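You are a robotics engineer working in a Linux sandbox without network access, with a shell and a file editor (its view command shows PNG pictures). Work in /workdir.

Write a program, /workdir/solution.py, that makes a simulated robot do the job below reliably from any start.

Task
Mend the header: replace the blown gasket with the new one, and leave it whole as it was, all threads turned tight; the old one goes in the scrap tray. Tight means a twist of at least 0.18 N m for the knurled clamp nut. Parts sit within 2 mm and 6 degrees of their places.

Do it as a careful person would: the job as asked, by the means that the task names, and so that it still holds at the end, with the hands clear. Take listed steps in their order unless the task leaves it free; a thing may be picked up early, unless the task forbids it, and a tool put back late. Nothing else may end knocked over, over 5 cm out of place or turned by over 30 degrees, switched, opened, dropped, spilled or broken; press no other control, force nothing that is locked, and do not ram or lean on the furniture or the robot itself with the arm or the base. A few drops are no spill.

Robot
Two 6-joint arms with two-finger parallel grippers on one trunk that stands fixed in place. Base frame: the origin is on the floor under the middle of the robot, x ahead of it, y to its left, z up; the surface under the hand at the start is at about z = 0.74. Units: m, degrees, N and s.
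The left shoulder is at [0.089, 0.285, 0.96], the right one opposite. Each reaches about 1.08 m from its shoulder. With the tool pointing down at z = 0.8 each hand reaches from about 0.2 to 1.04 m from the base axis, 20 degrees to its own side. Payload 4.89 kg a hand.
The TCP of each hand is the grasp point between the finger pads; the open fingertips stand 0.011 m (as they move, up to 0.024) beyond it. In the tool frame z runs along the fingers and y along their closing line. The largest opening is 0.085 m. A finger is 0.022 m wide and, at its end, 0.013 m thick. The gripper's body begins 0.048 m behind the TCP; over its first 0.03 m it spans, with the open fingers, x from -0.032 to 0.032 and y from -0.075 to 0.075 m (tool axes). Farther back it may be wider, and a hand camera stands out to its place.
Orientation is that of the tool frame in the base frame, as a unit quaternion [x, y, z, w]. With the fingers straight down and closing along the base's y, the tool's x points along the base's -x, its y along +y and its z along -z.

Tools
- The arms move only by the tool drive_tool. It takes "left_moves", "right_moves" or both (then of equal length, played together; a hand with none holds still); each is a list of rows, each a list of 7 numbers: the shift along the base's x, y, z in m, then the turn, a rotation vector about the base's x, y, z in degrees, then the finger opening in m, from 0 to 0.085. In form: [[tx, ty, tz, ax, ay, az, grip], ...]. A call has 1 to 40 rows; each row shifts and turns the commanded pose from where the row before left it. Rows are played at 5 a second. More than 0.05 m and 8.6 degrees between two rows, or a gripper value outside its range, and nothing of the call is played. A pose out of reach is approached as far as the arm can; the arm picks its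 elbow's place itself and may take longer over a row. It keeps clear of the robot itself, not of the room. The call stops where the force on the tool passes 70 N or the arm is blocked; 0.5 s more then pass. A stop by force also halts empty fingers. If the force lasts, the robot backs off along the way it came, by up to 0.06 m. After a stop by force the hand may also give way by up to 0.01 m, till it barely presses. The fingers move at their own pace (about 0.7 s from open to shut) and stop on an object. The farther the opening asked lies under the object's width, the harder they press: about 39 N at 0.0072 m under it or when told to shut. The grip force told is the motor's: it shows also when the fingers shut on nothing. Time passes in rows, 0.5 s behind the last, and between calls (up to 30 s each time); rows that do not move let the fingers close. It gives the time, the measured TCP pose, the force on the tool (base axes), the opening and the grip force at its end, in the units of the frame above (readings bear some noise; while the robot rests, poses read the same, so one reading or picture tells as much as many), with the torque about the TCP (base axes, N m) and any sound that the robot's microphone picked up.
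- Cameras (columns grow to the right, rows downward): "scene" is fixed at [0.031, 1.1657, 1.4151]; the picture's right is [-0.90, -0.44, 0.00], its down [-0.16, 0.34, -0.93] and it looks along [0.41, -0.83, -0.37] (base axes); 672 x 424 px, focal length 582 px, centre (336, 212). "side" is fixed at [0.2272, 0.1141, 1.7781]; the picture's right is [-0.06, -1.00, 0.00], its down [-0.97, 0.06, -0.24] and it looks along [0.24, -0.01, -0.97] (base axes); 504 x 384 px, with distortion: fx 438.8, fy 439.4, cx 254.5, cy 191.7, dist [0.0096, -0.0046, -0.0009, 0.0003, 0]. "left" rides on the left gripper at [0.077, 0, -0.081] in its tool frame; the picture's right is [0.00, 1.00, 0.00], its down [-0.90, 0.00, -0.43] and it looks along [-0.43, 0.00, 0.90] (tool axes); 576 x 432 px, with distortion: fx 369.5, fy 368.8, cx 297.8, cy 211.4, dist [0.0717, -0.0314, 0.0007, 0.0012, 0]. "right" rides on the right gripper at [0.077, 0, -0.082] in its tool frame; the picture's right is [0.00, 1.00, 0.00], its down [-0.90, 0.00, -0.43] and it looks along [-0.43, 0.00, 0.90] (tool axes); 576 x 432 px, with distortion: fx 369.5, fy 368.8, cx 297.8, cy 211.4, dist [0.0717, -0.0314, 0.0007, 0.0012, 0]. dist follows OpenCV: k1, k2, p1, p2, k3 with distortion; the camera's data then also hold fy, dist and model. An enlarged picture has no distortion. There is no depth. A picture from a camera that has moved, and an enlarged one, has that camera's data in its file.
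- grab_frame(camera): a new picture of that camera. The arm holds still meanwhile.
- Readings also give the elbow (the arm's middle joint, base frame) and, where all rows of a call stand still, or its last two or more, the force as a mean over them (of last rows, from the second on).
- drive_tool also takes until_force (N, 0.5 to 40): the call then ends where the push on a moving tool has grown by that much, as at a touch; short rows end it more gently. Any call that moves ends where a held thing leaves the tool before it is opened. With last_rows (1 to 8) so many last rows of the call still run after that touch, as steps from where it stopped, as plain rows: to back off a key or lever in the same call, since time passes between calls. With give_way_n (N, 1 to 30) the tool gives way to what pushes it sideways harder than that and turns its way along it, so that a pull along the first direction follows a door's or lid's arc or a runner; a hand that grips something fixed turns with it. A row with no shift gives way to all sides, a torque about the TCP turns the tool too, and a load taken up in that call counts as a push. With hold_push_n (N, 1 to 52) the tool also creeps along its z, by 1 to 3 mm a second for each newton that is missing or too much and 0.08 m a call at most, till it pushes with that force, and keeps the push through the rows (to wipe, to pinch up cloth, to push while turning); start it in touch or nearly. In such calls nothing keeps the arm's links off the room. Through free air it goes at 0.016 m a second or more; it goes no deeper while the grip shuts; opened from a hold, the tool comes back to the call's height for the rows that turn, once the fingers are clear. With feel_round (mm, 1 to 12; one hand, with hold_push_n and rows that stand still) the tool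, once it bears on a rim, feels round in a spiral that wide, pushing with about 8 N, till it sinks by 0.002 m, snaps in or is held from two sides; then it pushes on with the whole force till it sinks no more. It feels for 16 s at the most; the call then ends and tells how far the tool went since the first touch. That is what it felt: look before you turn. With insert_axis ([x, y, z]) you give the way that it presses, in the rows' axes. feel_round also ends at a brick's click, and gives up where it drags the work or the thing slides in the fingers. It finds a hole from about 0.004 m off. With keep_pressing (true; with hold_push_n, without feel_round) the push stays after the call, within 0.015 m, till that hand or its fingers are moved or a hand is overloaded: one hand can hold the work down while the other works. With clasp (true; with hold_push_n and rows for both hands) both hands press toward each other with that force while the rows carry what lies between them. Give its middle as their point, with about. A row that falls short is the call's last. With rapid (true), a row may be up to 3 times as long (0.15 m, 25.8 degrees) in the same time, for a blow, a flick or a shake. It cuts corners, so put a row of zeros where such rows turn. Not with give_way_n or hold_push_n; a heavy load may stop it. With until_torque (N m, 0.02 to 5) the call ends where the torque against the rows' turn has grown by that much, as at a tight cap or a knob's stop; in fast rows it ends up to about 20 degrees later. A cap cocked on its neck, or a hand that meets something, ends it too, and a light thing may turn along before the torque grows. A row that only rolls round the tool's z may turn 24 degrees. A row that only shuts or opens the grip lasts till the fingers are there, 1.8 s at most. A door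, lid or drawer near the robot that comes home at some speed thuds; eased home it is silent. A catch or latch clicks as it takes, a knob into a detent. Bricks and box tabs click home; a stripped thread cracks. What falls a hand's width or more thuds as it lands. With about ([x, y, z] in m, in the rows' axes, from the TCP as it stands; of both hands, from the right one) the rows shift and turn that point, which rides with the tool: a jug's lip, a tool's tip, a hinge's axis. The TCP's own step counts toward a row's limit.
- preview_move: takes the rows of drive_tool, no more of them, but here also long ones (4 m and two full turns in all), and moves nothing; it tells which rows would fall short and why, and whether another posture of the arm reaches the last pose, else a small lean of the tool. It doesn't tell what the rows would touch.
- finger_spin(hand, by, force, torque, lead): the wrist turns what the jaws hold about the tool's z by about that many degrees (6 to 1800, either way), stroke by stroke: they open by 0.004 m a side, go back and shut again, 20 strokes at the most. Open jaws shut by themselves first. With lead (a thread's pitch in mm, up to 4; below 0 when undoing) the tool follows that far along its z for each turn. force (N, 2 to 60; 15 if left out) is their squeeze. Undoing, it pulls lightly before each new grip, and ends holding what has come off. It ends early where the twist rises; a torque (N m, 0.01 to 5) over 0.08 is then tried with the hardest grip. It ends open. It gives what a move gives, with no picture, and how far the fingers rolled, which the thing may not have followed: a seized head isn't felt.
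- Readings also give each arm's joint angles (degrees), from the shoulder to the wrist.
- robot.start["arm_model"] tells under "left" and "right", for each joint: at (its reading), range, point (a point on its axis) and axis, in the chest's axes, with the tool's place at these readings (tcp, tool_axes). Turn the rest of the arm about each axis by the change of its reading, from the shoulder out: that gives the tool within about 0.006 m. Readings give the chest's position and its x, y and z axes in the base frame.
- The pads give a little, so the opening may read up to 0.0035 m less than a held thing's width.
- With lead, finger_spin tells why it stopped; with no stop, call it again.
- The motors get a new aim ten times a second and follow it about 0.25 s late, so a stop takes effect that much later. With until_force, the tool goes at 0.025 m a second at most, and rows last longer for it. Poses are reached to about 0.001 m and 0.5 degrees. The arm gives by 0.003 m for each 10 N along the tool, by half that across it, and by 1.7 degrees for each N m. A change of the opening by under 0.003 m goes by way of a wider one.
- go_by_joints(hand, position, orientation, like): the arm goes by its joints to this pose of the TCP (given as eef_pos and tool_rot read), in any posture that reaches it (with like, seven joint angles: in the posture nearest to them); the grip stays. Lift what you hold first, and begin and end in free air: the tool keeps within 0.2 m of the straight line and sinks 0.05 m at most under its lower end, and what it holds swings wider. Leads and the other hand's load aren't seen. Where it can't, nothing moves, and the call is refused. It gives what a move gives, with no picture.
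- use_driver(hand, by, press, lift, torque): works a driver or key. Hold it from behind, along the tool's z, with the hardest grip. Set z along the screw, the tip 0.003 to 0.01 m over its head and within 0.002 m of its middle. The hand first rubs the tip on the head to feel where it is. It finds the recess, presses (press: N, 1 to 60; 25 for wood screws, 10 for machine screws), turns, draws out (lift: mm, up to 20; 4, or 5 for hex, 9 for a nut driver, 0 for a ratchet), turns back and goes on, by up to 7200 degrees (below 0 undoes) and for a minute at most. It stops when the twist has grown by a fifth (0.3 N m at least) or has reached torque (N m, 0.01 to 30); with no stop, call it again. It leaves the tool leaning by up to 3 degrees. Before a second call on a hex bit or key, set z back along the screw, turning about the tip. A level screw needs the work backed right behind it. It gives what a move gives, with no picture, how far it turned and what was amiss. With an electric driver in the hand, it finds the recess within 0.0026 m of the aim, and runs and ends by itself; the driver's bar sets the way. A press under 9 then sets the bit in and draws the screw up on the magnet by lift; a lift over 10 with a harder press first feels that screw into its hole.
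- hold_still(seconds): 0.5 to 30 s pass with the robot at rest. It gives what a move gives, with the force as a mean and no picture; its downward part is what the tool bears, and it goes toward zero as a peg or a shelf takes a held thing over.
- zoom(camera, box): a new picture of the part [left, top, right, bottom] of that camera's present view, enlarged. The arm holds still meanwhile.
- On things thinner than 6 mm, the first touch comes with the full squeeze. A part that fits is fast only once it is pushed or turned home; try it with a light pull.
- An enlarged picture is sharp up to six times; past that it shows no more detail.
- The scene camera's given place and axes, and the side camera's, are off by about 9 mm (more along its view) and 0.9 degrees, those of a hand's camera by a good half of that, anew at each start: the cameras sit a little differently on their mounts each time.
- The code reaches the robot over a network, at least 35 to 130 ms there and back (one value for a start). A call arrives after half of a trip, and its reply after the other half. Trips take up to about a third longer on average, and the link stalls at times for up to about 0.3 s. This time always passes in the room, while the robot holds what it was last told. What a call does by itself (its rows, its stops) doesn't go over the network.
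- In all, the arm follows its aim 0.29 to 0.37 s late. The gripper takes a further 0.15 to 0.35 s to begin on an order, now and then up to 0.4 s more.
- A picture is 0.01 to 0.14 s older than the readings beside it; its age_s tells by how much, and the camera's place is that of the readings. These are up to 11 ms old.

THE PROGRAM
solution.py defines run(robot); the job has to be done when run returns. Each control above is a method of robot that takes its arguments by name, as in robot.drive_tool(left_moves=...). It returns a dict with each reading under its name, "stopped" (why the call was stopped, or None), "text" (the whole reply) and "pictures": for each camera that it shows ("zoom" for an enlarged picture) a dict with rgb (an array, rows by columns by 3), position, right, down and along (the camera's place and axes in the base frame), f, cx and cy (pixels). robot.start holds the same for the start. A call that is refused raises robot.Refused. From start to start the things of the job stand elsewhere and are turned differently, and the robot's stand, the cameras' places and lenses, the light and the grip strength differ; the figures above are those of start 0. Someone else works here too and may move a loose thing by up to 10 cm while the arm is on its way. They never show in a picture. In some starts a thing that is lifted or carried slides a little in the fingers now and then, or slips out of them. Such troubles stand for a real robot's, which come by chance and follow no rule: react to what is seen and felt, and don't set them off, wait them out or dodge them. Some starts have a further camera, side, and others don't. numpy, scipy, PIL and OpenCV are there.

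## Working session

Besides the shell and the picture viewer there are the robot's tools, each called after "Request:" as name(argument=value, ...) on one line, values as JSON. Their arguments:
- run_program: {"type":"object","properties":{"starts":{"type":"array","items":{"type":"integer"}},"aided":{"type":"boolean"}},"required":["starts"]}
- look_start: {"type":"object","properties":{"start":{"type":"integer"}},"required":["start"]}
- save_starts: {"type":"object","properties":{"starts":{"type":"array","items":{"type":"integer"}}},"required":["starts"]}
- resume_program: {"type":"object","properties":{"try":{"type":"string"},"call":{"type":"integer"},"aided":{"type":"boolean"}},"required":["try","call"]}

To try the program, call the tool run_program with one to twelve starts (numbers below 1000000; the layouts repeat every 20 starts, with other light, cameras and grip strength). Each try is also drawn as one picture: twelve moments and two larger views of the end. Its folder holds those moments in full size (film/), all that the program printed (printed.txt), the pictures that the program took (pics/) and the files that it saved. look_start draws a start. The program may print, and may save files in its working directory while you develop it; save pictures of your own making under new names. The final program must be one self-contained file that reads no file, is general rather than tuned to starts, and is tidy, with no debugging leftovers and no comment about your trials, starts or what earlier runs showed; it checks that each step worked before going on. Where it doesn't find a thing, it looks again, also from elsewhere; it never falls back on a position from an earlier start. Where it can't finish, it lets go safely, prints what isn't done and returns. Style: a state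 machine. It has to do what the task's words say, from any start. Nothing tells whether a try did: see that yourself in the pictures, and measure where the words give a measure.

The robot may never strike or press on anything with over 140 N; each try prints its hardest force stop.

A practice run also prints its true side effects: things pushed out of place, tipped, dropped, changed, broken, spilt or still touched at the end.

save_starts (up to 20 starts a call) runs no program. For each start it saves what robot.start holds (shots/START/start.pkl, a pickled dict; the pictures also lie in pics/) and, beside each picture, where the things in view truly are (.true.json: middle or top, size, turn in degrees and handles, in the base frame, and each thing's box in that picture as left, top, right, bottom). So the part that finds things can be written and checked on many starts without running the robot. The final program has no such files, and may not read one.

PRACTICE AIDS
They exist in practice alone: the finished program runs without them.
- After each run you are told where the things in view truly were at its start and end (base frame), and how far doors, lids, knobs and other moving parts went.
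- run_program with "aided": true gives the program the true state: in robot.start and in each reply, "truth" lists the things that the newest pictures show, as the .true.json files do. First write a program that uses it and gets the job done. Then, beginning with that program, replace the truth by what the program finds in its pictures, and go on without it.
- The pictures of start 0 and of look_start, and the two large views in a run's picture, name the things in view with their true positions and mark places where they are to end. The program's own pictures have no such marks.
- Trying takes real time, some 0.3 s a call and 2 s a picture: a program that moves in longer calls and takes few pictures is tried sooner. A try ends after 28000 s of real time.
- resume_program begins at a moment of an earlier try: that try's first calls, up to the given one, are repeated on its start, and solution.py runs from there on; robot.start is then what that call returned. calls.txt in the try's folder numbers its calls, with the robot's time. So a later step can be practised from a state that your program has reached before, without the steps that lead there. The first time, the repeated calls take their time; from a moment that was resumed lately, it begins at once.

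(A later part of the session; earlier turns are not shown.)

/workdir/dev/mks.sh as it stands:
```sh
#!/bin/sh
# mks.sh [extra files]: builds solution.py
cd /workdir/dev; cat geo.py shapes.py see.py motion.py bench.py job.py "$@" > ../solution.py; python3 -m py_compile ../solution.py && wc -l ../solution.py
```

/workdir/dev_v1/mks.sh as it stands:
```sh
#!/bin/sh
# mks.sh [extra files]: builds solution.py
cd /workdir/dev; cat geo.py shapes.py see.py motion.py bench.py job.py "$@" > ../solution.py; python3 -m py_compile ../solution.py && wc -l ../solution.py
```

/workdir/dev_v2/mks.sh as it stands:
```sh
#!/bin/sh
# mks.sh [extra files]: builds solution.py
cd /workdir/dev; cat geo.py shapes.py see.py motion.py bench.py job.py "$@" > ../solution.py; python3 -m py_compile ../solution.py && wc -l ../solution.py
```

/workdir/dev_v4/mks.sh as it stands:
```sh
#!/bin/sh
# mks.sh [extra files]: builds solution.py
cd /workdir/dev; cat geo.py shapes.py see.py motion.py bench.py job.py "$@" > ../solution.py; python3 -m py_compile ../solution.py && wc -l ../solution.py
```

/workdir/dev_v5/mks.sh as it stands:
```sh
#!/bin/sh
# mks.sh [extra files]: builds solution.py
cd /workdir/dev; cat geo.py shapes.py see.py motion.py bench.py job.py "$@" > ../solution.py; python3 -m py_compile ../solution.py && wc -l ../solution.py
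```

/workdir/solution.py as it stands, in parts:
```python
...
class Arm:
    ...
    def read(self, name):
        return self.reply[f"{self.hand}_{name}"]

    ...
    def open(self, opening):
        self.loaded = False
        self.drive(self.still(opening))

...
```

```bash
cd /workdir/dev; cat motion.py bench.py
```

```text
# ---------------------------------------------------------------- the arm

GIVE = 0.3 * MM  # how far the arm gives for each newton


class Trouble(Exception):
    """The job cannot be carried on."""


class Stopped(Trouble):
    """A move through free air did not get there."""


class Slipped(Exception):
    """What the hand held has left it."""


def hand_rotation(yaw, lean=0.0):
    """Fingers down, turned about the vertical and leant about their closing line."""
    return turn("z", yaw) * turn("y", lean) * DOWN


def lean_for(way):
    """The lean at which this direction, given in the tool's axes, points up."""
    return np.degrees(np.arctan2(way[0], -way[2]))


def lean_of(hand):
    return lean_for(hand.R.inv().apply(UP))


def upright(hand):
    """The same pose of the hand without its lean."""
    x, y, _ = hand.R.apply([0, 1, 0])
    return Pose(hand.p, hand_rotation(np.degrees(np.arctan2(-x, y))))


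class Chain:
    """Kinematics of one arm, to know beforehand what it reaches."""

    def __init__(self, start, hand):
        model = start["arm_model"][hand]
        axes, origin = np.array(start["chest axes"], float), np.array(start["chest position"])
        self.used = [i for i, (low, high) in enumerate(model["range"]) if high > low]
        self.at = np.radians(model["at"])[self.used]
        self.range = np.array(model["range"])[self.used]
        self.point = origin + np.array(model["point"])[self.used] @ axes
        self.axis = np.array(model["axis"])[self.used] @ axes
        self.tcp = origin + np.array(model["tcp"]) @ axes
        self.frame = (np.array(model["tool_axes"]) @ axes).T

    def forward(self, q):
        """The tool's place and axes, and the joints' places and axes."""
        R, t, points, axes = np.eye(3), np.zeros(3), [], []
        turns = Rot.from_rotvec(self.axis * (q - self.at)[:, None]).as_matrix()
        for point, axis, joint in zip(self.point, self.axis, turns):
            points.append(R @ point + t)
            axes.append(R @ axis)
            t, R = t + R @ (point - joint @ point), R @ joint
        p = R @ self.tcp + t
        return p, R @ self.frame, np.array(points), np.array(axes)

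    def solve(self, pose, margin=3.0):
        """Joint angles for a pose, or None if it is not reached with some margin and the wrist high enough."""
        q = self.at.copy()
        for _ in range(30):
            at, frame, points, axes = self.forward(q)
            miss = np.r_[pose.p - at, Rot.from_matrix(pose.R.as_matrix() @ frame.T).as_rotvec()]
            if np.abs(miss).max() < 1e-3:
                q = np.degrees(q)
                q[-1] = (q[-1] + 180) % 360 - 180
                inside = (q > self.range[:, 0] + margin) & (q < self.range[:, 1] - margin)
                return q if inside.all() and points[:-1, 2].min() > BENCH_Z + 0.135 else None
            J = np.hstack([np.cross(axes, at - points), axes]).T
            step = np.linalg.solve(J.T @ J + 1e-4 * np.eye(len(q)), J.T @ miss)
            q += step * min(1, 0.3 / max(np.abs(step[:-1]).max(), 1e-9))
        return None

    def heading(self, q):
        """The hand's turn about the vertical, not wrapped round."""
        return q[0] * self.axis[0, 2] + q[-1] * self.axis[-1, 2]


class Arm:
    """One arm: keeps track of the commanded pose (aim) and moves to absolute ones."""

    def __init__(self, robot, hand):
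        self.robot, self.hand = robot, hand
        self.chain = Chain(robot.start, hand)
        self.reply = robot.start
        self.grip = min(0.085, self.read("opening"))
        self.aim = self.pose
        self.loaded = False

    def read(self, name):
        return self.reply[f"{self.hand}_{name}"]

    @property
    def pose(self):
        return Pose(self.read("eef_pos"), Rot.from_quat(self.read("tool_rot")))

    @property
    def joints(self):
        return np.array(self.read("joint angles"))[self.chain.used]

    @property
    def holding(self):
        return self.read("grasp_force") > 8 and self.read("opening") > self.grip + 0.003

    def reaches(self, pose):
        return self.chain.solve(pose) is not None

    def drive(self, rows, **options):
        """Plays rows; returns why they were stopped, or None."""
        rows = np.array(rows, float)
        self.grip = rows[-1, 6]
        for first in range(0, len(rows), 40):
            part, start = rows[first:first + 40], self.aim
            self.reply = self.robot.drive_tool(**{f"{self.hand}_moves": part.tolist()}, **options)
            stopped, way, R = self.reply["stopped"], part[:, :3].sum(0), start.R
            for row in part:
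                R = Rot.from_rotvec(row[3:6], degrees=True) * R
            self.aim = Pose(start.p + way, R)
            if not stopped and ("short by" in self.reply["text"] or np.linalg.norm(self.aim.p - self.pose.p) > 0.012):
                stopped = "fell short"
            if stopped and "row's line" in stopped and way.any() and np.abs(part[:, 3:6]).sum() < 0.5:
                self.aim = Pose(start.p + way * np.dot(self.pose.p - start.p, way) / np.dot(way, way), start.R)
            elif stopped:
                self.aim = self.pose
            if self.loaded and not self.holding:
                raise Slipped
            if stopped:
                return stopped
        return None

    def still(self, grip=None):
        return [[0, 0, 0, 0, 0, 0, self.grip if grip is None else grip]]

    def rows_to(self, goal, step, pace=8):
        """Rows of a straight move, in which the wrist turns the way that stays within its range; none if out of reach."""
        way, yaw, tilt = goal.p - self.aim.p, 0.0, (self.aim.R.inv() * goal.R).as_rotvec()
        if np.linalg.norm(tilt) > 0.1:
            q = self.chain.solve(goal, 0)
            if q is None:
                return []
            yaw = self.chain.heading(q) - self.chain.heading(self.joints)
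            tilt = (self.aim.R.inv() * turn("z", -yaw) * goal.R).as_rotvec()
        n = int(np.ceil(max(1, np.linalg.norm(way) / step, (abs(yaw) + np.degrees(np.linalg.norm(tilt))) / pace)))
        turned = [turn("z", yaw * i / n) * self.aim.R * Rot.from_rotvec(tilt * i / n) for i in range(n + 1)]
        return [[*way / n, *(b * a.inv()).as_rotvec(degrees=True), self.grip] for a, b in zip(turned, turned[1:])]

    def gets_to(self, over, z):
        """Whether the arm can go to a pose, and from there straight down to a height, without meeting the robot."""
        rows = self.rows_to(over, 0.15, 45)
        down = [[0, 0, z - over.p[2], 0, 0, 0, self.grip]]
        return bool(rows) and "short" not in self.robot.preview_move(**{f"{self.hand}_moves": np.array(rows + down).tolist()})["text"]

    def move(self, goal, step=0.04, rest=0, **options):
        """A straight move; returns why it was stopped, or None."""
        rows = self.rows_to(goal, step)
        return self.drive(rows + self.still() * rest, **options) if rows else "out of reach"

    def go(self, goal, step=0.04, rest=0):
        """A move through free air."""
        stopped = self.move(goal, step, rest)
        if stopped:
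            raise Stopped(f"a move was stopped ({stopped})")
        if rest > 1:
            self.aim = Pose(self.pose.p, self.aim.R)

    def feel(self, z, force, step=0.002):
        """Goes up or down to a height; true if it met something on the way."""
        return bool(self.move(self.aim.raised(z - self.pose.p[2]), step, until_force=force))

    def wipe(self, way, force):
        """Presses on what it touches and moves level, till that runs into something."""
        self.go(self.aim.raised(-force * GIVE))
        self.move(Pose(self.aim.p + way, self.aim.R), 0.003, until_force=force + 7)

    def settle(self, point, level=False):
        """Takes out what the joints' friction leaves of a move; if level, sideways only."""
        for _ in range(3):
            miss = (point - self.pose.p) * [1, 1, not level]
            if np.linalg.norm(miss) < 0.0006:
                break
            self.drive([[*0.7 * miss, 0, 0, 0, self.grip]])

    def roll(self, degrees, lead=0.0, grip=None, pace=23.5):
        """Rows that turn the hand about the vertical, following a thread of this lead."""
        n = int(np.ceil(max(1, abs(degrees) / pace)))
        return [[0, 0, lead * degrees / 360 / n, 0, 0, degrees / n, self.grip if grip is None else grip]] * n

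    def wrist_room(self, sense):
        """Degrees that the wrist can still turn about the vertical in this sense."""
        way = sense * self.chain.axis[-1, 2]
        return abs(self.chain.range[-1][int(way > 0)]) - 8 - way * self.joints[-1]

    def open(self, opening):
        self.loaded = False
        self.drive(self.still(opening))

    def shut(self, opening):
        """Shuts the fingers; true if they hold something."""
        self.drive(self.still(opening))
        return self.holding

    def tighten(self, torque):
        """Turns the nut between the fingers on; true if its twist rose to the torque."""
        self.reply = self.robot.finger_spin(hand=self.hand, by=200, lead=PITCH / MM, torque=torque)
        self.aim, self.grip = self.pose, min(0.085, self.read("opening"))
        return "torque asked" in (self.reply["stopped"] or "")


# ---------------------------------------------------------------- the bench

def clearance(points, things):
    """How far each point is from the nearest of these things (shape and pose), up to 3 cm."""
    room = np.full(points.shape[:-1], 0.03)
    for shape, pose in things:
        near = np.linalg.norm(points - pose.p, axis=-1) < shape.size + 0.03
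        room[near] = np.minimum(room[near], shape.distance(pose.inv().apply(points[near])))
    return room


class Bench:
    """A map of the bare wood round the header; all else, but for the gap to the robot, counts as rising steeply from its rim."""

    CELL, HALF = 0.005, 90

    def __init__(self, centre, views, standing):
        self.centre, self.corner = centre, centre - np.array([1, 1, 0]) * self.CELL * self.HALF
        steps = np.arange(2 * self.HALF + 1) * self.CELL
        self.grid = np.stack(np.meshgrid(steps, steps, [0], indexing="ij"), -1)[:, :, 0] + self.corner
        bare, other = np.zeros((2, len(steps), len(steps)), bool)
        for view in views:
            seen, wood = view.behind(standing).shows(self.grid), view.colour("wood", self.grid) > 0.2
            bare |= seen & wood
            other |= seen & ~wood
        under = clearance(self.grid, standing) < 0.012
        patches, _ = ndimage.label(ndimage.binary_opening(ndimage.binary_closing(bare & ~other | under), iterations=2))
        wood = patches == patches[self.HALF, self.HALF]
        free = wood.copy()
        free[:np.argmax(wood.sum(1) > wood.sum(1).max() / 2) + 1] = True
        self.from_rim = ndimage.distance_transform_edt(ndimage.binary_fill_holes(wood)) * self.CELL
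        self.beyond = (ndimage.distance_transform_edt(~free) - ndimage.distance_transform_edt(free)) * self.CELL
        self.blocked = []

    def cells(self, points):
        return tuple(np.moveaxis(np.clip(np.round((points - self.corner) / self.CELL).astype(int), 0, 2 * self.HALF), -1, 0)[:2])

    def inland(self, points):
        """How far points are inside the rim of the bare wood."""
        return self.from_rim[self.cells(points)]

    def room(self, points, standing):
        """How far a set of points keeps from everything but the bare wood."""
        beyond, height = self.beyond[self.cells(points)], points[..., 2] - self.corner[2]
        rim = np.maximum(-beyond, (height - 0.015 - 1.5 * beyond) / 1.8)
        return np.minimum(rim, clearance(points, standing + self.blocked)).min(-1)

    def crowding(self, points, standing):
        """How closely a set of points is hemmed in by things and by the rim."""
        room = np.minimum(self.room(points[:, None], standing), self.inland(points))
        return np.mean((0.03 - room) ** 3)

    def spots(self, thing, hand, yaws, standing):
        """Poses on the bench at which the points of a thing and of the hand have room, the best first."""
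        places = self.grid[::2, ::2].reshape(-1, 3)
        places = places[(self.inland(places) > 0.03) & (self.room(places[:, None], standing) > 0.015)]
        remote = 0.03 * np.linalg.norm(places - self.centre, axis=1) - 0.25 * np.minimum(self.inland(places), 0.09)
        found = []
        for rank, yaw in enumerate(yaws):
            points = places[:, None] + turn("z", yaw).apply(np.vstack([thing, hand]))
            room = np.minimum(self.room(points, standing), self.inland(points[:, :len(thing)]).min(1))
            cost = remote - np.minimum(room, 0.02) + 0.002 * rank / len(yaws)
            found += [(cost[i], i, yaw) for i in np.flatnonzero(room > 0.006)]
        return (Pose(places[i], turn("z", yaw)) for _, i, yaw in sorted(found))
```

```bash
cd /workdir/dev; sed -n 1,420p job.py
```

```text
# ---------------------------------------------------------------- the job

TRAVEL = 0.15
TIGHT = 0.3
LEANS = (0, 10, -10, 15, -15, 20, -20, 25, -25)
LEAN_RANGE, TIPPING = (-25, 60), 68
CRAMPED = 1000
DRAWN_BACK = Pose([0, 0, -0.04])
FINGER_ROOM = Shape([Prism(rounded_box(11, 34, 2), 0, 20)], [ring(rounded_box(11, 34, 2), 20)])

# A pose of the hand, how dear it is, and its use: to "work" with the part, to "turn" it up, to "shift" it, or only to "look".
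Grip = namedtuple("Grip", "cost hand use", defaults=["work"])


def righting_lean(held):
    """The lean of the hand that brings a part held so nearest to upright."""
    return np.clip((lean_for(held.R.apply(UP)) + 90) % 360 - 90, *LEAN_RANGE)


class Part:
    """A loose thing: its place on the header, where it was last seen, and where it is to wait."""

    def __init__(self, name, kind, place=None, pose=None):
        self.name, self.kind, self.shape = name, kind, kind.shape
        self.place, self.pose, self.spot = place, pose, None

    def alike(self, pose):
        """The poses that look the same as this one."""
        return [pose * Pose(R=turn("z", angle)) for angle in range(0, 360, max(30, self.shape.period))]

    def on_studs(self, pose=None):
        if not self.place:
            return False
        off = self.place.inv() * (pose or self.pose)
        half = self.shape.period / 2
        return (np.hypot(*off.p[:2]) < 0.003 and (half < 1 or abs((off.yaw + half) % (2 * half) - half) < 5)
                and -0.003 < off.p[2] < STUD_TOP - self.kind.seat and off.tilt < 25)

    def as_expected(self, pose):
        return self.on_studs(pose) or self.pose.apart(pose) < 0.006 and abs(self.pose.tilt - pose.tilt) < 10

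    def gap(self):
        """How high over its place on the header it is."""
        return self.pose.p[2] - self.place.p[2]


class Job:
    """A state machine: each state is a method that returns the next one."""

    def __init__(self, robot):
        self.robot, self.arm = robot, Arm(robot, "left")
        self.mount = self.arm.pose.inv() * camera_pose(robot.start["pictures"]["left"])
        self.wood, self.header, self.bench = WOOD, None, None
        self.views, self.parts, self.steps, self.bad_grips, self.drags = [], [], [], [], []
        self.old = self.tray = self.rest = None
        self.part = self.goal = self.held = self.use = None
        self.tries = self.stops = 0

    def run(self):
        state = self.find_header
        try:
            while state:
                try:
                    state = state()
                except Slipped:
                    state = self.recover
                except Stopped:
                    self.stops += 1
                    if self.stops > 3 or not self.part:
                        raise
                    state = self.back_off
        except (Trouble, self.robot.Refused) as trouble:
            self.give_up(trouble)

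    def count_try(self, failure, limit=24):
        self.tries += 1
        if self.tries > limit:
            raise Trouble(failure)

    @property
    def level(self):
        """The height of the bench."""
        return self.header.p[2]

    def standing(self, without=None):
        """The shapes and poses of what is known to stand on the bench."""
        things = [(BASE, self.header)] + [(REST, self.rest)] * bool(self.rest)
        return things + [(part.shape, self.arm.pose * self.held if self.held and part is self.part else part.pose)
                         for part in self.parts if part is not without and part.pose]

    def fixed(self, without):
        """The same but for the gasket's rest, whose place is only guessed."""
        return [thing for thing in self.standing(without) if thing[0] is not REST]

    # ---- looking

    def look(self):
        picture = self.robot.grab_frame(camera=self.arm.hand)["pictures"][self.arm.hand]
        return View(picture, self.arm.pose, self.arm.read("opening"), self.mount, self.wood)

    def look_at(self, point, distance, yaw=0, lean=0):
        """A picture with the fingers pointing at a place; leant outward if the arm needs that."""
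        axis = unit(np.cross(point - self.arm.chain.point[0], UP))
        for outward in range(0, 50, 5):
            R = Rot.from_rotvec(axis * outward, degrees=True) * hand_rotation(yaw, lean)
            pose = Pose(point - R.apply([0, 0, distance]), R)
            if self.arm.reaches(pose):
                self.arm.move(pose, rest=2)
                break
        return self.look()

    def overviews(self):
        """Pictures from high up of the bench round the header, one after the other."""
        for dx, dy, lean in ((-0.17, -0.02, 20), (-0.17, -0.22, 20), (-0.13, -0.12, 5),
                             (-0.17, 0.15, 20), (-0.02, -0.1, 20), (-0.02, 0.08, 20), (-0.3, -0.1, 20)):
            yield self.look_at(self.header.p + [dx, dy, 0], 0.33, lean=lean)

    def onto_bench(self, view, part, pose):
        """The pose that looks the same from the camera, but has the part touch the bench."""
        sight = pose.apply(part.shape.middle) - view.eye
        return Pose(pose.p + sight * (self.level - part.shape.bottom(pose)) / sight[2], pose.R)

    def credible(self, view, part, seen):
        """Whether a sighting is clear, has the part's colour, and is of a place where the part can be."""
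        core = seen.pose.apply(part.shape.core)
        beyond = core.mean(0) + 0.04 * unit(core.mean(0) - view.eye)
        twins = [(other.shape, other.pose) for other in self.parts if other.kind is part.kind and other is not part]
        taken = clearance(core, self.fixed(part)).min() < -0.003 or hidden(beyond, view.eye, twins)
        astray = self.bench and not self.bench.inland(core).any()
        return (seen.support > 0.45 and view.painted(part.shape, seen.pose) > max(0.25, 1.05 - seen.support)
                and (part.on_studs(seen.pose) or not taken) and not astray)

    def confirm(self, view, part, guess, freedom=(4, 4, 3, 2, 2, 12)):
        """A sighting of the part, if the picture shows it near this pose."""
        view = view.behind(self.fixed(part))
        seen = fit([view], part.shape, guess, freedom)
        if seen.support < 0.3:
            return None
        if part.on_studs(seen.pose):
            centred = Pose([*part.place.p[:2], seen.pose.p[2]], seen.pose.R)
            seen = fit([view], part.shape, centred, np.minimum(freedom, (0.3, 0.3, 4, 2, 2, 4)))
        elif part.shape.bottom(seen.pose) < self.level + 0.003:
            seen = fit([view], part.shape, self.onto_bench(view, part, seen.pose), (2, 2, 0, 0, 0, 2), FINE)
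        return seen if self.credible(view, part, seen) else None

    def guesses(self, view, part):
        """Poses worth trying for a part, the likelier kinds first: where it was, on the studs, lying on the bench."""
        if part.pose:
            yield [part.pose]
        if self.bench and part.place:
            yield [part.place.raised(height) for height in np.arange(0, STUD_TOP - part.kind.seat, 0.006)]
        if part.kind is NUT:
            places = chain(*(self.likely(view, part, lie) for lie in NUT.lies if lie[0] % 180 == 0))
            yield (way for pose in places if view.painted(part.shape, pose) > 0.25 for way in self.all_ways(view, part, pose))
        else:
            yield chain(*(self.likely(view, part, lie) for lie in part.kind.lies))

    def likely(self, view, part, lie):
        """The likeliest poses in the whole picture of the part lying in one way."""
        axis, height = view.axes[:, 2], view.eye[2] - self.level
        lying = Pose(view.eye - axis * height / axis[2], turn("xy", lie[:2]))
        return sweep(view, part.shape, lying.raised(self.level + lie[2] - part.shape.bottom(lying)), 0.9 * height, 4)

    def all_ways(self, view, part, pose):
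        """Each way in which a small round part can lie at this place in the picture."""
        for roll, pitch, _ in part.kind.lies:
            for yaw in range(0, 360, 30 if roll % 180 else 360):
                R = turn("xyz", (roll, pitch, yaw)) * pose.R.inv()
                yield self.onto_bench(view, part, pose.turned(R, pose.apply(part.shape.middle)))

    def askew(self, view, part):
        """Poses that fit the picture's patches of the part's colour, in any orientation and on top of other things too."""
        (colour, paint), = part.shape.paint
        others, found = self.standing(part), []
        pixels = np.linalg.norm(paint - paint.mean(0), axis=1).max() * view.lens[0, 0] / (view.eye[2] - self.level)
        lines = [view.eye + np.outer(self.level + np.arange(0.012, 0.1, 0.02) - view.eye[2], sight / sight[2])
                 for sight in view.patches(colour, pixels)]
        lines = [line[(self.bench.inland(line) > 0) & ~hidden(line, view.eye, others)] for line in lines]
        for line in islice((line for line in lines if len(line)), 3):
            for point in line[(line[:, 2] < self.level + 0.04) | (clearance(line, others) < 0.025)]:
                found += tumble(view, part.shape, point, 8)
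        poses = []
        for _, pose in sorted(found, key=lambda pair: -pair[0])[:24]:
            if pose.tilt > 90 and not part.kind.handles:
                pose = pose.turned(Rot.from_rotvec(pose.R.apply([np.pi, 0, 0])), pose.apply(part.shape.middle))
            pose, support = fit([view], part.shape, pose, (5, 5, 10, 10, 10, 10), (4, 3, 3, 2, 2, 1.3))
            if support > 0.45 and not any(pose.apart(other) < 0.004 and pose.angle(other) < 8 for other in poses):
                poses.append(pose)
        return poses

    def triangulate(self, views, part, poses):
        """The best sighting in two pictures, starting from poses that fit the first one."""
        views, found = [view.behind(self.fixed(part)) for view in views], []
        for pose in poses:
            sight = unit(pose.p - views[0].eye)
            found += [fit(views, part.shape, Pose(pose.p + sight * way, pose.R), (5, 5, 5, 8, 8, 8), (4, 3, 2))
                      for way in (-0.012, 0, 0.012)]
        found = [fit(views, part.shape, seen.pose, (4, 4, 4, 8, 8, 8)) for seen in sorted(found, key=lambda seen: -seen.support)[:6]]
        return best_of(seen for seen in found if all(self.credible(view, part, seen) for view in views))

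    def spot(self, view, part):
        """The best sighting of the part in a picture, if there is one."""
        best = None
        for guesses in self.guesses(view, part):
            seen = best_of(self.confirm(view, part, guess) for guess in guesses)
            if seen and (not best or seen.support > best.support + 0.05):
                best = seen
            if best and best.support > 0.7:
                break
        return best

    def spot_askew(self, view, part):
        """A sighting of a part that lies anyhow, made sure of by a second look from well aside."""
        poses = self.askew(view, part)
        if not poses:
            return None
        middle, choices = poses[0].apply(part.shape.middle), []
        for yaw in range(0, 360, 30):
            hand = self.aloft(Pose(middle, hand_rotation(yaw)))
            alike = unit((hand * self.mount).p - middle) @ unit(view.eye - middle)
            choices.append(Grip(40 * self.unseen(poses[0], hand) + 300 * max(0, alike - 0.87), hand))
        self.travel(self.best_hand(choices).hand)
        return self.triangulate([view, self.look()], part, poses)

    def search(self, part, *views):
        """Finds a part in these pictures, or else from higher up."""
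        for pictures in chain([views], ([view] for view in self.overviews())):
            seen = best_of(self.spot(view, part) for view in pictures)
            if seen and len(pictures) > 1 and part.kind is not TRAY:
                seen = fit(pictures, part.shape, seen.pose, (8, 8, 8, 0.5, 0.5, 4), (6, 5, 4, 3, 2, *FINE))
            if part is self.part and not (seen and (seen.support > 0.65 or part.as_expected(seen.pose))):
                seen = self.spot_askew(pictures[0], part) or seen
            if seen:
                part.pose = min(part.alike(seen.pose), key=(part.pose or self.header).angle)
                if part.kind is NEW_GASKET and abs(part.pose.p[2] - self.level - REST_TOP) < 0.005 and part.pose.tilt < 4:
                    self.rest = Pose([*part.pose.p[:2], self.level], turn("z", part.pose.yaw))
                return
        raise Trouble(f"the {part.name} is nowhere to be seen")

    def see_hold(self, view=None):
        """Measures how the part lies in the fingers now; it may have slid, or swung about their closing line."""
        hand, view, best = self.arm.pose, view or self.look(), None
        for swing in (0, 20, -20, 40, -40, 60, -60):
            guess = hand * self.held.turned(turn("y", swing), UP * PAD)
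            seen = track(view, self.part.shape, guess, (6, 1, 6, 4, 6, 4), hand.R)
            if seen.support > (max(0.6, best.support + 0.05 if best else 0) if swing else 0.5):
                best = seen
            if best and best.support > 0.78:
                break
        if best:
            self.held = hand.inv() * best.pose
        self.part.pose = hand * self.held
        return bool(best)

    # ---- choosing poses

    def aloft(self, hand):
        """This pose of the hand at a height at which it and its load clear what stands on the bench."""
        below = max(0.025, -self.part.shape.bottom(Pose(R=hand.R) * self.held) if self.held else 0)
        top = max(shape.top(pose) for shape, pose in self.standing(self.part if self.held else None))
        return hand.raised(max(self.level + TRAVEL, top + 0.012 + below) - hand.p[2])

    def in_reach(self, hand):
        """Whether the hand can come down to this pose from above."""
        return self.arm.gets_to(self.aloft(hand), hand.p[2])

    def unseen(self, pose, hand):
        """The share of the part in this pose that other things hide from the camera."""
        return hidden(pose.apply(self.part.shape.points[::5]), (hand * self.mount).p, self.standing(self.part)).mean()

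    def best_hand(self, choices, opening=None):
        """Of some poses of the hand: the cheapest that is in reach, has room round it, is upright and needs the least turn."""
        opening = self.part.kind.wide if opening is None else opening
        standing, solid, tips, body = self.standing(self.part), gripper(opening), finger_points(opening), hand_points(opening)
        in_the_way = standing if self.held or not opening else self.standing()
        corners, best = np.vstack([pose.apply(shape.points) for shape, pose in in_the_way]), None
        for cost, hand, use in sorted(choices, key=lambda grip: grip.cost):
            if best and cost >= best.cost:
                break
            q = self.arm.chain.solve(self.aloft(hand))
            if q is None or not self.arm.reaches(hand):
                continue
            cost += 0.2 * (180 - hand.tilt) + 0.01 * abs(q[-1] - self.arm.joints[-1])
            for points, wanted, weight in ((tips, 8, 0.2), (body, 20, 0.07)):
                cost += weight * max(0, wanted - self.bench.room(hand.apply(points), standing) / MM) ** 2
            cost += CRAMPED * any(min(clearance(at.apply(tips), in_the_way).min(), clearance(corners, [(solid, at)]).min()) < 0
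                                  for at in map(hand.raised, (0, 0.015, 0.03)))
            if (not best or cost < best.cost) and self.in_reach(hand):
                best = Grip(cost, hand, use)
        if not best:
            raise Trouble(f"the hand cannot reach where it must for the {self.part.name}")
        return best

    def grip_at(self, point, yaw, lean):
        """The hand's pose that has the ends of its pads at a point, or as near as the bench allows."""
        R = hand_rotation(yaw, lean)
        hand = Pose(point - R.apply([0, 0, PAD]), R)
        return hand.raised(max(0, self.level + 0.0014 - hand.apply(finger_points(self.part.kind.wide))[:, 2].min()))

    def working_grips(self, pose):
        """The grips from above by which a part that is about upright goes onto the header."""
        kind = self.part.kind
        for lean in LEANS:
            for angle in range(0, 360, 30 if kind is NUT else 180):
                point = pose.apply(UP * (kind.hold - PAD)) + UP * 0.008 * abs(np.sin(np.radians(lean)))
                hand = self.grip_at(point, pose.yaw + angle, lean)
                yield Grip(0.3 * (180 - (hand.inv() * pose).tilt), hand)

    def other_grips(self, pose):
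        """The grips by which a fallen part can be turned up, and dearer ones that only serve to shift it."""
        for same, (point, axis), lean in product(self.part.alike(pose), self.part.kind.handles, (-25, -18, -11, 0, 15)):
            x, y, z = same.R.as_matrix()[:, axis]
            for yaw in np.degrees(np.arctan2(x, -y)) + np.array([0, 180]) if abs(z) < 0.45 else ():
                hand = self.grip_at(same.apply(np.multiply(point, MM)), yaw, lean)
                held = hand.inv() * same
                turned = Pose(R=hand_rotation(0, righting_lean(held))) * held
                ends_up = self.threads(held) if self.part.kind is YOKE else turned.tilt < 30
                if ends_up or righting_lean(held) - lean > TIPPING and turned.R.apply([0, 1, 0])[2] > 0.9:
                    yield Grip(30 + 0.4 * turned.tilt, hand, "turn")
                else:
                    yield Grip(50 + 0.4 * same.tilt, hand, "shift")

    def threads(self, held):
        """Whether a part held so can go straight onto the studs."""
        over = Pose([*self.part.place.p[:2], self.level + STUD_TOP - 0.016], self.part.place.R)
        return held.tilt > 112 and abs(held.R.apply(UP)[1]) < 0.2 and any(self.arm.reaches(same * held.inv()) for same in self.part.alike(over))

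    def best_grip(self):
        """The best pose of the hand for gripping the part, or else for looking at it; one that has failed before comes last."""
        part, choices = self.part, []
        if part.pose.tilt < 25 or not part.kind.handles:
            choices += self.working_grips(part.pose)
        if not part.on_studs():
            choices += self.other_grips(part.pose)
            above = part.pose.apply(part.shape.middle) + UP * 0.1
            choices += [Grip(CRAMPED, Pose(above, hand_rotation(yaw)), "look") for yaw in range(0, 360, 60)]
        choices += [Grip(cost + 4, hand.raised(0.004), use) for cost, hand, use in choices]
        return self.best_hand(Grip(cost + 15 * self.unseen(part.pose, hand) + 8 * self.failures(hand), hand, use)
                              for cost, hand, use in choices)

    def failures(self, hand):
        return sum(bad.apart(hand) < 0.006 and bad.angle(hand) < 20 for bad in self.bad_grips)

    def way_out(self, points):
        """The direction in which to slide the part: not yet tried from here, not blocked, and toward the most room."""
        points, standing = points + UP * (self.level - points[:, 2].min()), self.standing(self.part)

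        def drawbacks(way):
            tried = any(pose.apart(self.part.pose) < 0.008 and way @ other > 0.8 for pose, other in self.drags)
            here, there = (clearance(points + way * step, standing).min() for step in (0, 0.012))
            return tried, there < min(0, here) - 0.002, sum(self.bench.crowding(points + way * step, standing) for step in (0.02, 0.035, 0.05))

        return min((turn("z", angle).apply([1, 0, 0]) for angle in range(0, 360, 15)), key=drawbacks)

    def hand_for(self, pose):
        """The best pose of the hand that puts the held part so; turned end for end only if need be."""
        return self.best_hand(Grip(8 * (i > 0 and self.part.kind is not NUT), same * self.held.inv())
                              for i, same in enumerate(self.part.alike(pose))).hand

    def make_room(self, part, lying, hands, yaws=(0, 45, -45, 90, -90, 135, -135, 180), keep=True):
        """How to shift and turn a part and some poses of the hand, given round the header's foot, to where all have room.

        The spots kept for other parts are left free if that can be done.
        """
        things = self.standing(part if self.held else None) + [(HEADER, self.header)]
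        kept = [(shape, other.spot) for other in self.parts if keep and other.spot and other is not part
                for shape in (other.shape, FINGER_ROOM)]
        whole = np.vstack([finger_points(part.kind.wide), hand_points(part.kind.wide)])
        thing, hand = lying.apply(part.shape.points[::2]), np.vstack([hand.apply(whole) for hand in hands])
        refused = []
        for spot in self.bench.spots(thing - self.header.p, hand - self.header.p, yaws, things + kept):
            shift = spot * Pose(-self.header.p)
            if np.hypot(*spot.p[:2]) < 0.27 or any(spot.apart(other) < 0.035 and spot.angle(other) < 20 for other in refused):
                continue
            if all(self.arm.reaches(shift * hand) and self.in_reach(shift * hand) for hand in hands):
                return shift
            refused.append(spot)
        if kept:
            return self.make_room(part, lying, hands, yaws, False)
        raise Trouble(f"there is no room on the bench for the {part.name}")

    # ---- moving

    def rise(self):
        if self.arm.aim.p[2] < self.aloft(self.arm.aim).p[2] - 0.003:
            self.arm.go(self.aloft(self.arm.aim), 0.02, rest=1)

    def travel(self, hand):
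        """Goes, high enough, to straight above a pose of the hand."""
        self.rise()
        self.arm.go(self.aloft(hand), 0.02 if self.held else 0.03, rest=2)

    def come_down(self, hand, free):
        """Comes down to a pose from above, feeling its way for the last stretch; true if it got about there."""
        if self.arm.aim.p[2] > hand.p[2] + free:
            self.arm.go(hand.raised(free), 0.02)
        self.arm.feel(hand.p[2], 6, 0.004)
        return self.arm.pose.p[2] < hand.p[2] + 0.0055

    def set_down(self, hand, floor):
        """Lowers the held part to this pose of the hand and lets go of it; false if something holds it up over the floor."""
        self.arm.go(hand.raised(0.05), 0.02)
        if not self.arm.feel(hand.p[2] + 0.006, 5, 0.004):
            self.arm.feel(hand.p[2] - 0.005, 4, 0.0015)
        if self.arm.pose.p[2] > hand.p[2] + (3 + 0.7 * self.tries) * MM:
            if not self.see_hold() or self.part.shape.bottom(self.part.pose) > floor + 0.003:
                return False
        self.let_go()
        return True

    def slide_to(self, z):
        """Takes the held part straight up or down, easing it where it binds; true if it got there."""
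        for _ in range(4):
            if not self.arm.feel(z, 12, 0.005):
                return True
            back = np.sign(self.arm.aim.p[2] - z) * 0.002
            self.arm.drive([[*way, self.arm.grip] for way in ([0, 0, back, 0, 0, 0], [0, 0, 0, 0.7, 0.7, 0],
                                                             [0, 0, 0, -1.4, -1.4, 0], [0, 0, 0, 0.7, 0.7, 0])])
```

```bash
cd /workdir/dev; sed -n 421,820p job.py
```

```text
        return False

    def take_hold(self, use="work"):
        if not self.arm.shut(self.part.kind.tight):
            self.arm.open(self.part.kind.wide)
            return False
        self.arm.loaded, self.use = True, use
        held = self.arm.pose.inv() * self.part.pose
        axis = held.R.apply(UP)
        self.held = held.turned(Rot.align_vectors(axis * [1, 0, 1], axis)[0], UP * PAD)  # the pads set it square
        return True

    def let_go(self):
        """Opens the fingers and takes the hand up; one that leans far is drawn back first."""
        self.part.pose, self.held = self.arm.pose * self.held, None
        self.arm.open(self.part.kind.wide)
        if self.arm.aim.tilt < 145:
            self.arm.move(self.arm.aim * DRAWN_BACK, 0.01)
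        self.draw_up()

    def draw_up(self):
        """Takes the hand up and sets it upright if it leans far."""
        self.rise()
        if self.arm.aim.tilt < 145:
            self.arm.go(upright(self.arm.aim))

    # ---- states: getting to know the bench

    def find_header(self):
        other = Arm(self.robot, "right")
        other.move(Pose([0.45, -0.5, 1.1], other.aim.R))
        self.arm.reply = other.reply
        for x, y in ((0.45, 0.1), (0.65, 0.1), (0.3, 0.1), (0.5, 0.4), (0.5, -0.15)):
            view = self.look_at(np.array([x, y, BENCH_Z]), 0.41)
            for guess in sweep(view, HEADER, Pose([x + 0.12, y, BENCH_Z]), 0.45, 3):
                pose, support = fit([view], HEADER, guess, (10, 10, 8, 0, 0, 8), (5, 4, 3, 2, 1.5))
                if support > 0.5 and view.painted(HEADER, pose) > 0.5:
                    self.header = Pose([*pose.p[:2], BENCH_Z], pose.R)
                    return self.measure_header
        raise Trouble("the header is nowhere to be seen")

    def measure_header(self):
        """Looks at the header from all round: that tells how the camera sits, and then where the studs are."""
        self.views = list(islice(self.overviews(), 3))
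        stands = ((0.17, 0, 0), (0.11, 0, -25), (0.12, 0, 18), (0.11, -60, 0), (0.1, 45, 0), (0.12, 90, -25), (0.1, 90, 0))
        close = [self.look_at(self.header.p + UP * 0.06, *stand) for stand in stands]
        self.views += close
        self.mount, agreeing = calibrate(self.views, self.mount)
        tints = close[0].tint.reshape(-1, 2)
        self.wood = np.median(tints[np.linalg.norm(tints - WOOD, axis=1) < 0.15], axis=0)
        for view in self.views:
            view.wood = self.wood
        guess = best_of(fit(close, HEADER, pose, (6, 6, 6, 0, 0, 5), (5, 4, 3))
                        for pose in sweep(close[0], HEADER, self.header, 0.04, 1) + [self.header])
        self.header, support = fit(close, HEADER, guess.pose, (5, 5, 5, 0, 0, 5))
        if agreeing > 300 and support > 0.5:
            return self.survey_bench
        self.count_try("the header cannot be measured", 3)
        return self.find_header

    def survey_bench(self):
        """Finds the new gasket and the tray, and keeps room for the parts that come off."""
        def seated(name, kind, x=0):
            place = self.header * Pose([x * MM, 0, kind.seat])
            return Part(name, kind, place, place)

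        nuts = [seated(name, NUT, x) for name, x in zip(("first nut", "second nut"), STUDS[::-1])]
        yoke, casting, self.old = seated("yoke", YOKE), seated("casting", CASTING), seated("old gasket", OLD_GASKET)
        new, self.tray = Part("new gasket", NEW_GASKET, self.old.place), Part("scrap tray", TRAY)
        self.parts = [*nuts, yoke, casting, self.old, new, self.tray]
        self.steps = ([(part, "the bench") for part in (*nuts, yoke, casting)] + [(self.old, "the tray")]
                      + [(part, "the header") for part in (new, casting, yoke, *nuts, nuts[0])])
        for part in (new, self.tray):
            self.search(part, *self.views[:3])
        self.bench = Bench(self.header.p, self.views, self.standing())
        for part in (casting, yoke, *nuts):
            part.spot = self.make_room(part, self.header, [self.header * Pose(UP * part.kind.hold, DOWN)]) * self.header
        return self.begin_step

    # ---- states: taking one part to its goal

    def begin_step(self):
        if not self.steps:
            return self.finish
        (self.part, self.goal), self.tries, self.bad_grips, self.drags = self.steps[0], 0, [], []
        return self.find

    def end_step(self):
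        self.part.spot = self.part.pose if self.goal == "the bench" else None
        self.steps.pop(0)
        return self.begin_step

    def find(self):
        """Looks at the part from right above it, and decides what it needs."""
        part, expected = self.part, self.part.pose
        self.count_try(f"the {part.name} does not get to {self.goal}")
        self.arm.grip = part.kind.wide
        self.travel(self.best_grip().hand)
        self.search(part, self.look())
        if part.pose.apart(expected) > 0.015 or self.arm.pose.p[2] > self.level + 2 * TRAVEL:
            return self.find
        if part.kind is NUT and part.on_studs():
            return self.unscrew if self.goal == "the bench" else self.screw_down
        return self.end_step if self.arrived() else self.grasp

    def arrived(self):
        part = self.part
        if self.goal == "the header":
            return part.on_studs() and part.gap() < (2.5 + 0.5 * self.tries) * MM and part.pose.tilt < 4
        if self.goal == "the tray":
            return (np.abs((self.tray.pose.inv() * part.pose).apply(part.shape.points)) < [0.07, 0.05, 0.022]).all()
        return part.pose.apart(part.spot) < 0.02 and part.pose.p[2] < self.level + 0.003 and part.pose.tilt < 8

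    def grasp(self):
        part, (cost, hand, use) = self.part, self.best_grip()
        if not part.on_studs() and (cost >= CRAMPED or len(self.bad_grips) > 3):
            if part.kind.handles:
                return self.drag
            if use == "look" or len(self.bad_grips) > 7:
                raise Trouble(f"the fingers get no hold of the {part.name}")
        if np.linalg.norm((hand.p - self.arm.aim.p)[:2]) > 0.01 or hand.angle(self.arm.aim) > 8:
            self.travel(hand)
        self.bad_grips.append(hand)
        if not self.come_down(hand, 0.04):
            return self.find
        self.arm.settle(hand.p, level=True)
        seen = self.confirm(self.look(), part, part.pose, (3, 3, 1, 1, 1, 3))
        if not seen or seen.pose.apart(part.pose) > 0.005:
            return self.find
        if not part.on_studs():
            self.arm.settle(hand.p + seen.pose.p - part.pose.p, level=True)
        part.pose = seen.pose
        if not self.take_hold(use):
            return self.find
        self.bad_grips.pop()
        return self.lift

    def drag(self):
        """Slides a part that the fingers cannot get round toward the open bench, with their shut tips pressed on it."""
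        part, arm = self.part, self.arm
        points, choices = part.pose.apply(part.shape.points), []
        at_tray = clearance(points, [(TRAY.shape, self.tray.pose)]).min() < 0.003
        way = self.way_out(points)
        self.drags.append((part.pose, way))
        for place, yaw, lean in product(part.pose.apply([part.shape.middle, *part.shape.core[::3]]), range(0, 360, 45), (0, 15, -15)):
            near, R = points[np.linalg.norm((points - place)[:, :2], axis=1) < 0.024], hand_rotation(yaw, lean)
            hand = Pose([*place[:2], near[:, 2].max()] - R.apply([0, 0, fingertip(0)]), R)
            choices.append(Grip(400 * np.linalg.norm(place - points.mean(0)) + 8 * self.failures(hand), hand))
        hand = self.best_hand(choices, 0).hand
        self.bad_grips = [hand]
        arm.open(0)
        self.travel(hand)
        self.come_down(hand.raised(-0.02), 0.04)
        if arm.pose.p[2] > hand.p[2] - 0.018:
            arm.wipe(way * (0.02 if at_tray else 0.06), 3 if at_tray else 7)
            part.pose = Pose(part.pose.p + (arm.pose.p - hand.p) * [1, 1, 0], part.pose.R)
        self.rise()
        if at_tray:  # it is loose, and may have come along
            self.search(self.tray, self.look())
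        return self.find

    def lift(self):
        part, start = self.part, self.arm.aim
        if part.kind is CASTING and part.on_studs() and self.old.on_studs():
            self.shed_gasket()
        if not self.slide_to(self.aloft(start).p[2]):
            self.arm.feel(start.p[2], 8)
            self.let_go()
            return self.find
        return self.carry

    def carry(self):
        """Looks at how the part is held, and sends it on its way."""
        self.arm.drive(self.arm.still())
        self.see_hold()
        if self.part.kind is YOKE and self.use == "turn" and self.threads(self.held):
            return self.put_on  # held by a leg it would topple on the bench; the studs keep it upright
        if self.use != "work" or self.held.tilt < 148:
            return self.set_right
        return {"the header": self.put_on, "the bench": self.lay_down, "the tray": self.scrap}[self.goal]

    def shed_gasket(self):
        """The old gasket may cling to the casting; rubbing its holes along the studs strips it off, and then it shows on the seat."""
        part, across, grip = self.part, self.header.R.apply([0, 0.004, 0]), self.arm.grip
        seat = self.header.apply(np.vstack([ring(lozenge(17 + out, 8 + out), 31, 1)[:, :3] for out in (0, 2)]))
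        for rub in ([*across, 0, 0, 0], [*-across, 0, 0, 0], [0, 0, 0, 0, 0, 4], [0, 0, 0, 0, 0, -4]) * 4:
            self.slide_to(self.hand_height(0.049))
            self.arm.drive(self.arm.still())
            view = self.look()
            self.see_hold(view)
            bare = seat[view.behind([(BASE, self.header), (part.shape, part.pose), (self.old.shape, part.pose.raised(-0.003))]).shows(seat)]
            if len(bare) > 2 and view.colour("rust", bare).mean() > view.colour("steel", bare).mean():
                return
            self.slide_to(self.hand_height(0.008))
            self.arm.drive([[*rub, grip]] + [[0, 0, 0.004, 0, 0, 0, grip]] * 5 + [[*np.negative(rub), grip]])
        raise Trouble("the old gasket does not come off the casting")

    def hand_height(self, gap):
        """The height of the hand at which the held part is this far over its place on the header."""
        return self.part.place.p[2] + gap - self.arm.pose.R.apply(self.held.p)[2]

    def set_right(self):
        """Sets a fallen part down in the open: turned toward upright or, if only held to be shifted, where that can follow."""
        part, lean, hand = self.part, lean_of(self.arm.aim), None
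        self.count_try(f"the {part.name} cannot be set upright")
        best = lean if self.use == "shift" else righting_lean(self.held)
        for end in [best] + [end for end in (best - 8, best - 16) if end - lean >= TIPPING]:
            trial = Pose(R=hand_rotation(0, end))
            points = np.vstack([(trial * self.held).apply(part.shape.points), trial.apply(finger_points(self.arm.read("opening")))])
            trial.p = self.header.p - [*points[:, :2].mean(0), points[:, 2].min()]
            lying = trial * self.held
            next_grips = sorted(self.other_grips(lying), key=lambda grip: grip.cost) if self.use == "shift" else []
            hands = [trial, trial * DRAWN_BACK] + [grip.hand for grip in next_grips[:1]]
            with suppress(Trouble):
                hand = self.make_room(part, lying, hands, range(0, 360, 15), False) * trial
                break
        if not hand:
            raise Trouble(f"there is no room on the bench to turn the {part.name} up")
        self.travel(upright(hand))
        self.travel(hand)
        if self.set_down(hand, self.level):
            return self.find
        self.bench.blocked.append((FINGER_ROOM, Pose([*hand.p[:2], self.level], turn("z", upright(hand).yaw))))
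        self.draw_up()
        return self.carry

    def lay_down(self):
        part = self.part
        self.count_try(f"the {part.name} cannot be laid down")
        lying = Pose(self.header.p, turn("z", part.pose.yaw))
        part.spot = self.make_room(part, lying, [lying * self.held.inv()]) * lying
        if self.lay_at(part.spot):
            return self.find
        self.bench.blocked.append((FINGER_ROOM, part.spot))
        return self.lay_down

    def scrap(self):
        self.count_try(f"the {self.part.name} does not go into the tray")
        expected = self.tray.pose
        self.travel(self.hand_for(expected))
        self.search(self.tray, self.look())
        floor = Pose([*self.tray.pose.p[:2], self.level + TRAY_FLOOR], turn("z", self.tray.pose.yaw))
        return self.find if self.tray.pose.apart(expected) < 0.015 and self.lay_at(floor) else self.scrap

    def lay_at(self, goal):
        """Lays the held part down and lets go of it; false if something is in the way."""
        part = self.part
        self.travel(self.hand_for(goal))
        self.see_hold()
        hand = self.hand_for(goal)
        hand = hand.raised(max(0, goal.p[2] - hand.apply(finger_points(self.arm.read("opening")))[:, 2].min()))
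        if not self.set_down(hand, goal.p[2]):
            return False
        part.pose = part.pose.raised(goal.p[2] - part.pose.p[2])
        return True

    def put_on(self):
        """Threads the held part over the studs and takes it down to its place; failing that, has it gripped afresh."""
        part, tips = self.part, self.level + STUD_TOP
        for aside in ((0, 0), (0, 0), (1, 0), (-1, 0), (0, 1), (0, -1)):
            over = Pose([*part.place.p[:2] + np.multiply(aside, MM), tips + 0.005], part.place.R)
            if self.thread_on(over):
                break
        else:
            return self.lay_down if self.use == "work" else self.set_right
        seated = self.arm.pose.p[2] - (part.gap() if self.use == "work" else 0.008)
        for force in (4,) if part.kind is NUT else (6, 6, 6):
            self.arm.feel(seated - 0.002, force, 0.003)
            if self.arm.pose.p[2] < seated + 0.002:
                break
        self.let_go()
        if part.kind is not NUT:
            part.pose = min(part.alike(part.place), key=part.pose.angle)
        return self.find

    def thread_on(self, over):
        """Brings the held part to this pose over the studs and lowers it; true if they have entered its holes."""
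        if self.part.pose.apart(over) > 0.02:
            self.travel(self.hand_for(over))
        for _ in range(3):
            before = self.held
            self.see_hold()
            hand = self.hand_for(over)
            if hand.apart(self.arm.pose) < 0.001 and before.apart(self.held) < 0.001:
                break
            self.arm.go(hand, 0.01)
            self.arm.settle(hand.p)
        for force in (6, 6, 8):
            if not self.arm.feel(hand.p[2] - 0.011, force):
                break
        if self.see_hold() and self.part.pose.p[2] < over.p[2] - 0.0085 and self.part.pose.tilt < 8:
            return True
        self.arm.go(hand.raised(0.005), 0.005)
        return False

    def over_nut(self, sense):
        """Brings the open hand round a nut on its stud, the wrist wound back for a stroke in this sense."""
        part = self.part
        hand = upright(Pose([*part.place.p[:2], part.pose.p[2] + NUT.hold + 0.001], self.arm.aim.R))
        self.travel(hand)
        self.arm.drive(self.arm.roll(-sense * self.arm.wrist_room(-sense)))
        if not self.come_down(Pose(hand.p, self.arm.aim.R), 0.02):
            return False
        self.arm.settle(hand.p)
        return True

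    def regrip(self, degrees):
        """Rows that let go of the nut, turn back and grip it again."""
        return self.arm.still(NUT.wide) + self.arm.roll(degrees, grip=NUT.wide) + self.arm.still(NUT.tight)

    def unscrew(self):
        """Turns the nut up its stud stroke by stroke, till a light pull lifts it."""
        part, arm = self.part, self.arm
        if not self.over_nut(1) or not arm.shut(NUT.tight):
            arm.open(NUT.wide)
            return self.find
        stroke, risen = arm.wrist_room(1), part.gap()
        while risen < STUD_TOP - NUT.seat - 0.004:
            arm.drive(arm.roll(stroke, PITCH))
            risen += PITCH * stroke / 360
            z = arm.aim.p[2]
            if risen > 0.006 and arm.holding:
                if not arm.feel(arm.pose.p[2] + 0.004, 5, 0.001):
                    part.pose = part.place.raised(risen + 0.004)
                    return self.lift if self.take_hold() else self.find
                arm.go(arm.aim.raised(z - arm.aim.p[2]))
            arm.drive(self.regrip(-stroke))
        arm.open(NUT.wide)
        return self.find

    def screw_down(self):
        """Runs the nut down its stud and, once it is seen to sit on the yoke, turns it tight."""
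        part, arm = self.part, self.arm
        if not self.over_nut(-1):
            return self.find
        stroke, left = arm.wrist_room(-1), part.gap()
        if left > 0.0008 and arm.shut(NUT.tight):
            arm.go(arm.aim.raised(-0.001))
            while not arm.drive(arm.roll(-stroke, PITCH, pace=23.5 if left > 0.0015 else 14), until_torque=0.15):
                left -= PITCH * stroke / 360
                if left < -0.002:
                    break
                arm.drive(self.regrip(stroke))
            arm.open(NUT.wide)
            arm.drive(arm.roll(max(0, arm.wrist_room(1) - 150)) + arm.still())
        seen = self.confirm(self.look(), part, part.place.raised(max(0, left)), (0.3, 0.3, 4, 0.3, 0.3, 0))
        part.pose = seen.pose if seen else part.pose
        if not seen or part.gap() > 0.0015:
            return self.find
        arm.settle(part.place.p + UP * (NUT.hold + 0.001))
        part.pose = part.place
        return self.end_step if arm.tighten(TIGHT) else self.find

    def recover(self):
        """The part has left the fingers: it is looked for where it fell, and so is whatever it may have struck."""
        self.let_go()
        self.arm.drive(self.arm.still())
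        self.search(self.part, self.look())
        if not self.part.on_studs():
            views = list(islice(self.overviews(), 3))
            for other in self.parts:
                if other is not self.part and not other.on_studs():
                    with suppress(Trouble):
                        self.search(other, *views)
        return self.find

    def back_off(self):
        """A move was stopped: the hand goes up and begins that part's move anew."""
        self.arm.move(self.arm.aim.raised(0.03), 0.01)
        return self.carry if self.held else self.find

    def finish(self):
        """Takes the hand away and checks the whole."""
        self.arm.open(NUT.wide)
        self.rise()
        view = self.look_at(self.header.p + UP * 0.06, 0.17, lean=-15)
        pose, support = fit([view], HEADER, self.header, (2, 2, 2, 0, 0, 2))
        whole = support > 0.5 and pose.apart(self.header) < 0.002 and view.painted(HEADER, pose) > 0.5
        print("The header is mended." if whole else "All steps are done, but the header does not look as it did.")
        return None

    def give_up(self, trouble):
        """Sets down what the hand holds, takes the hand away and tells what is left."""
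        self.arm.loaded = False
        with suppress(Trouble, self.robot.Refused):
            if self.held:
                self.arm.feel(self.level + 0.02, 5, 0.004)
                self.let_go()
            elif self.bench:
                self.arm.open(max(self.arm.grip, NUT.wide))
                self.rise()
        left = ", ".join(f"{part.name} to {goal}" for part, goal in dict.fromkeys(self.steps)) or "the whole job"
        print(f"Stopped: {trouble}. Not done: {left}.")


def run(robot):
    Job(robot).run()
```

```bash
cd /workdir/dev; cp -r /workdir/dev /workdir/dev_v6; ./mks.sh; cd ..; python3 - <<'E'
import ast,re,collections
src=open('solution.py').read()
t=ast.parse(src)
defs=set()
for n in ast.walk(t):
    if isinstance(n,(ast.FunctionDef,ast.ClassDef)): defs.add(n.name)
    if isinstance(n,(ast.Import,ast.ImportFrom)):
        for a in n.names: defs.add(a.asname or a.name)
for n in t.body:
    if isinstance(n,ast.Assign):
        for x in ast.walk(n.targets[0]):
            if isinstance(x,ast.Name): defs.add(x.id)
for d in sorted(defs):
    if len(re.findall(r'\b'+d+r'\b',src))<2: print('unused',d)
# unused locals
for f in ast.walk(t):
    if isinstance(f,ast.FunctionDef):
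        st=collections.Counter(); ld=collections.Counter()
        for x in ast.walk(f):
            if isinstance(x,ast.Name):
                (st if isinstance(x.ctx,ast.Store) else ld)[x.id]+=1
        for k in st:
            if k not in ld and k!='_': print('local unused',f.name,k)
        for a in f.args.args:
            if a.arg not in ld and a.arg!='self': print('arg unused',f.name,a.arg)
attrs=set(re.findall(r'self\.(\w+)',src))
for a in attrs:
    if len(re.findall(r'\.'+a+r'\b',src))<2 and a not in defs: print('attr once',a)
L=[(len(l),i+1) for i,l in enumerate(src.split('\n')) if len(l)>130]
print(len(L),L)
print(sum(len(l)>120 for l in src.split('\n')))
E
grep -n -i -E "trial|start [0-9]|debug|TODO|open\(.*['\"][rw]" solution.py
```

```text
1669 ../solution.py
unused __mul__
10 [(133, 486), (134, 559), (134, 731), (133, 1052), (144, 1180), (143, 1205), (134, 1417), (134, 1455), (140, 1463), (132, 1481)]
37
1480:            trial = Pose(R=hand_rotation(0, end))
1481:            points = np.vstack([(trial * self.held).apply(part.shape.points), trial.apply(finger_points(self.arm.read("opening")))])
1482:            trial.p = self.header.p - [*points[:, :2].mean(0), points[:, 2].min()]
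1483:            lying = trial * self.held
1485:            hands = [trial, trial * DRAWN_BACK] + [grip.hand for grip in next_grips[:1]]
1487:                hand = self.make_room(part, lying, hands, range(0, 360, 15), False) * trial
```

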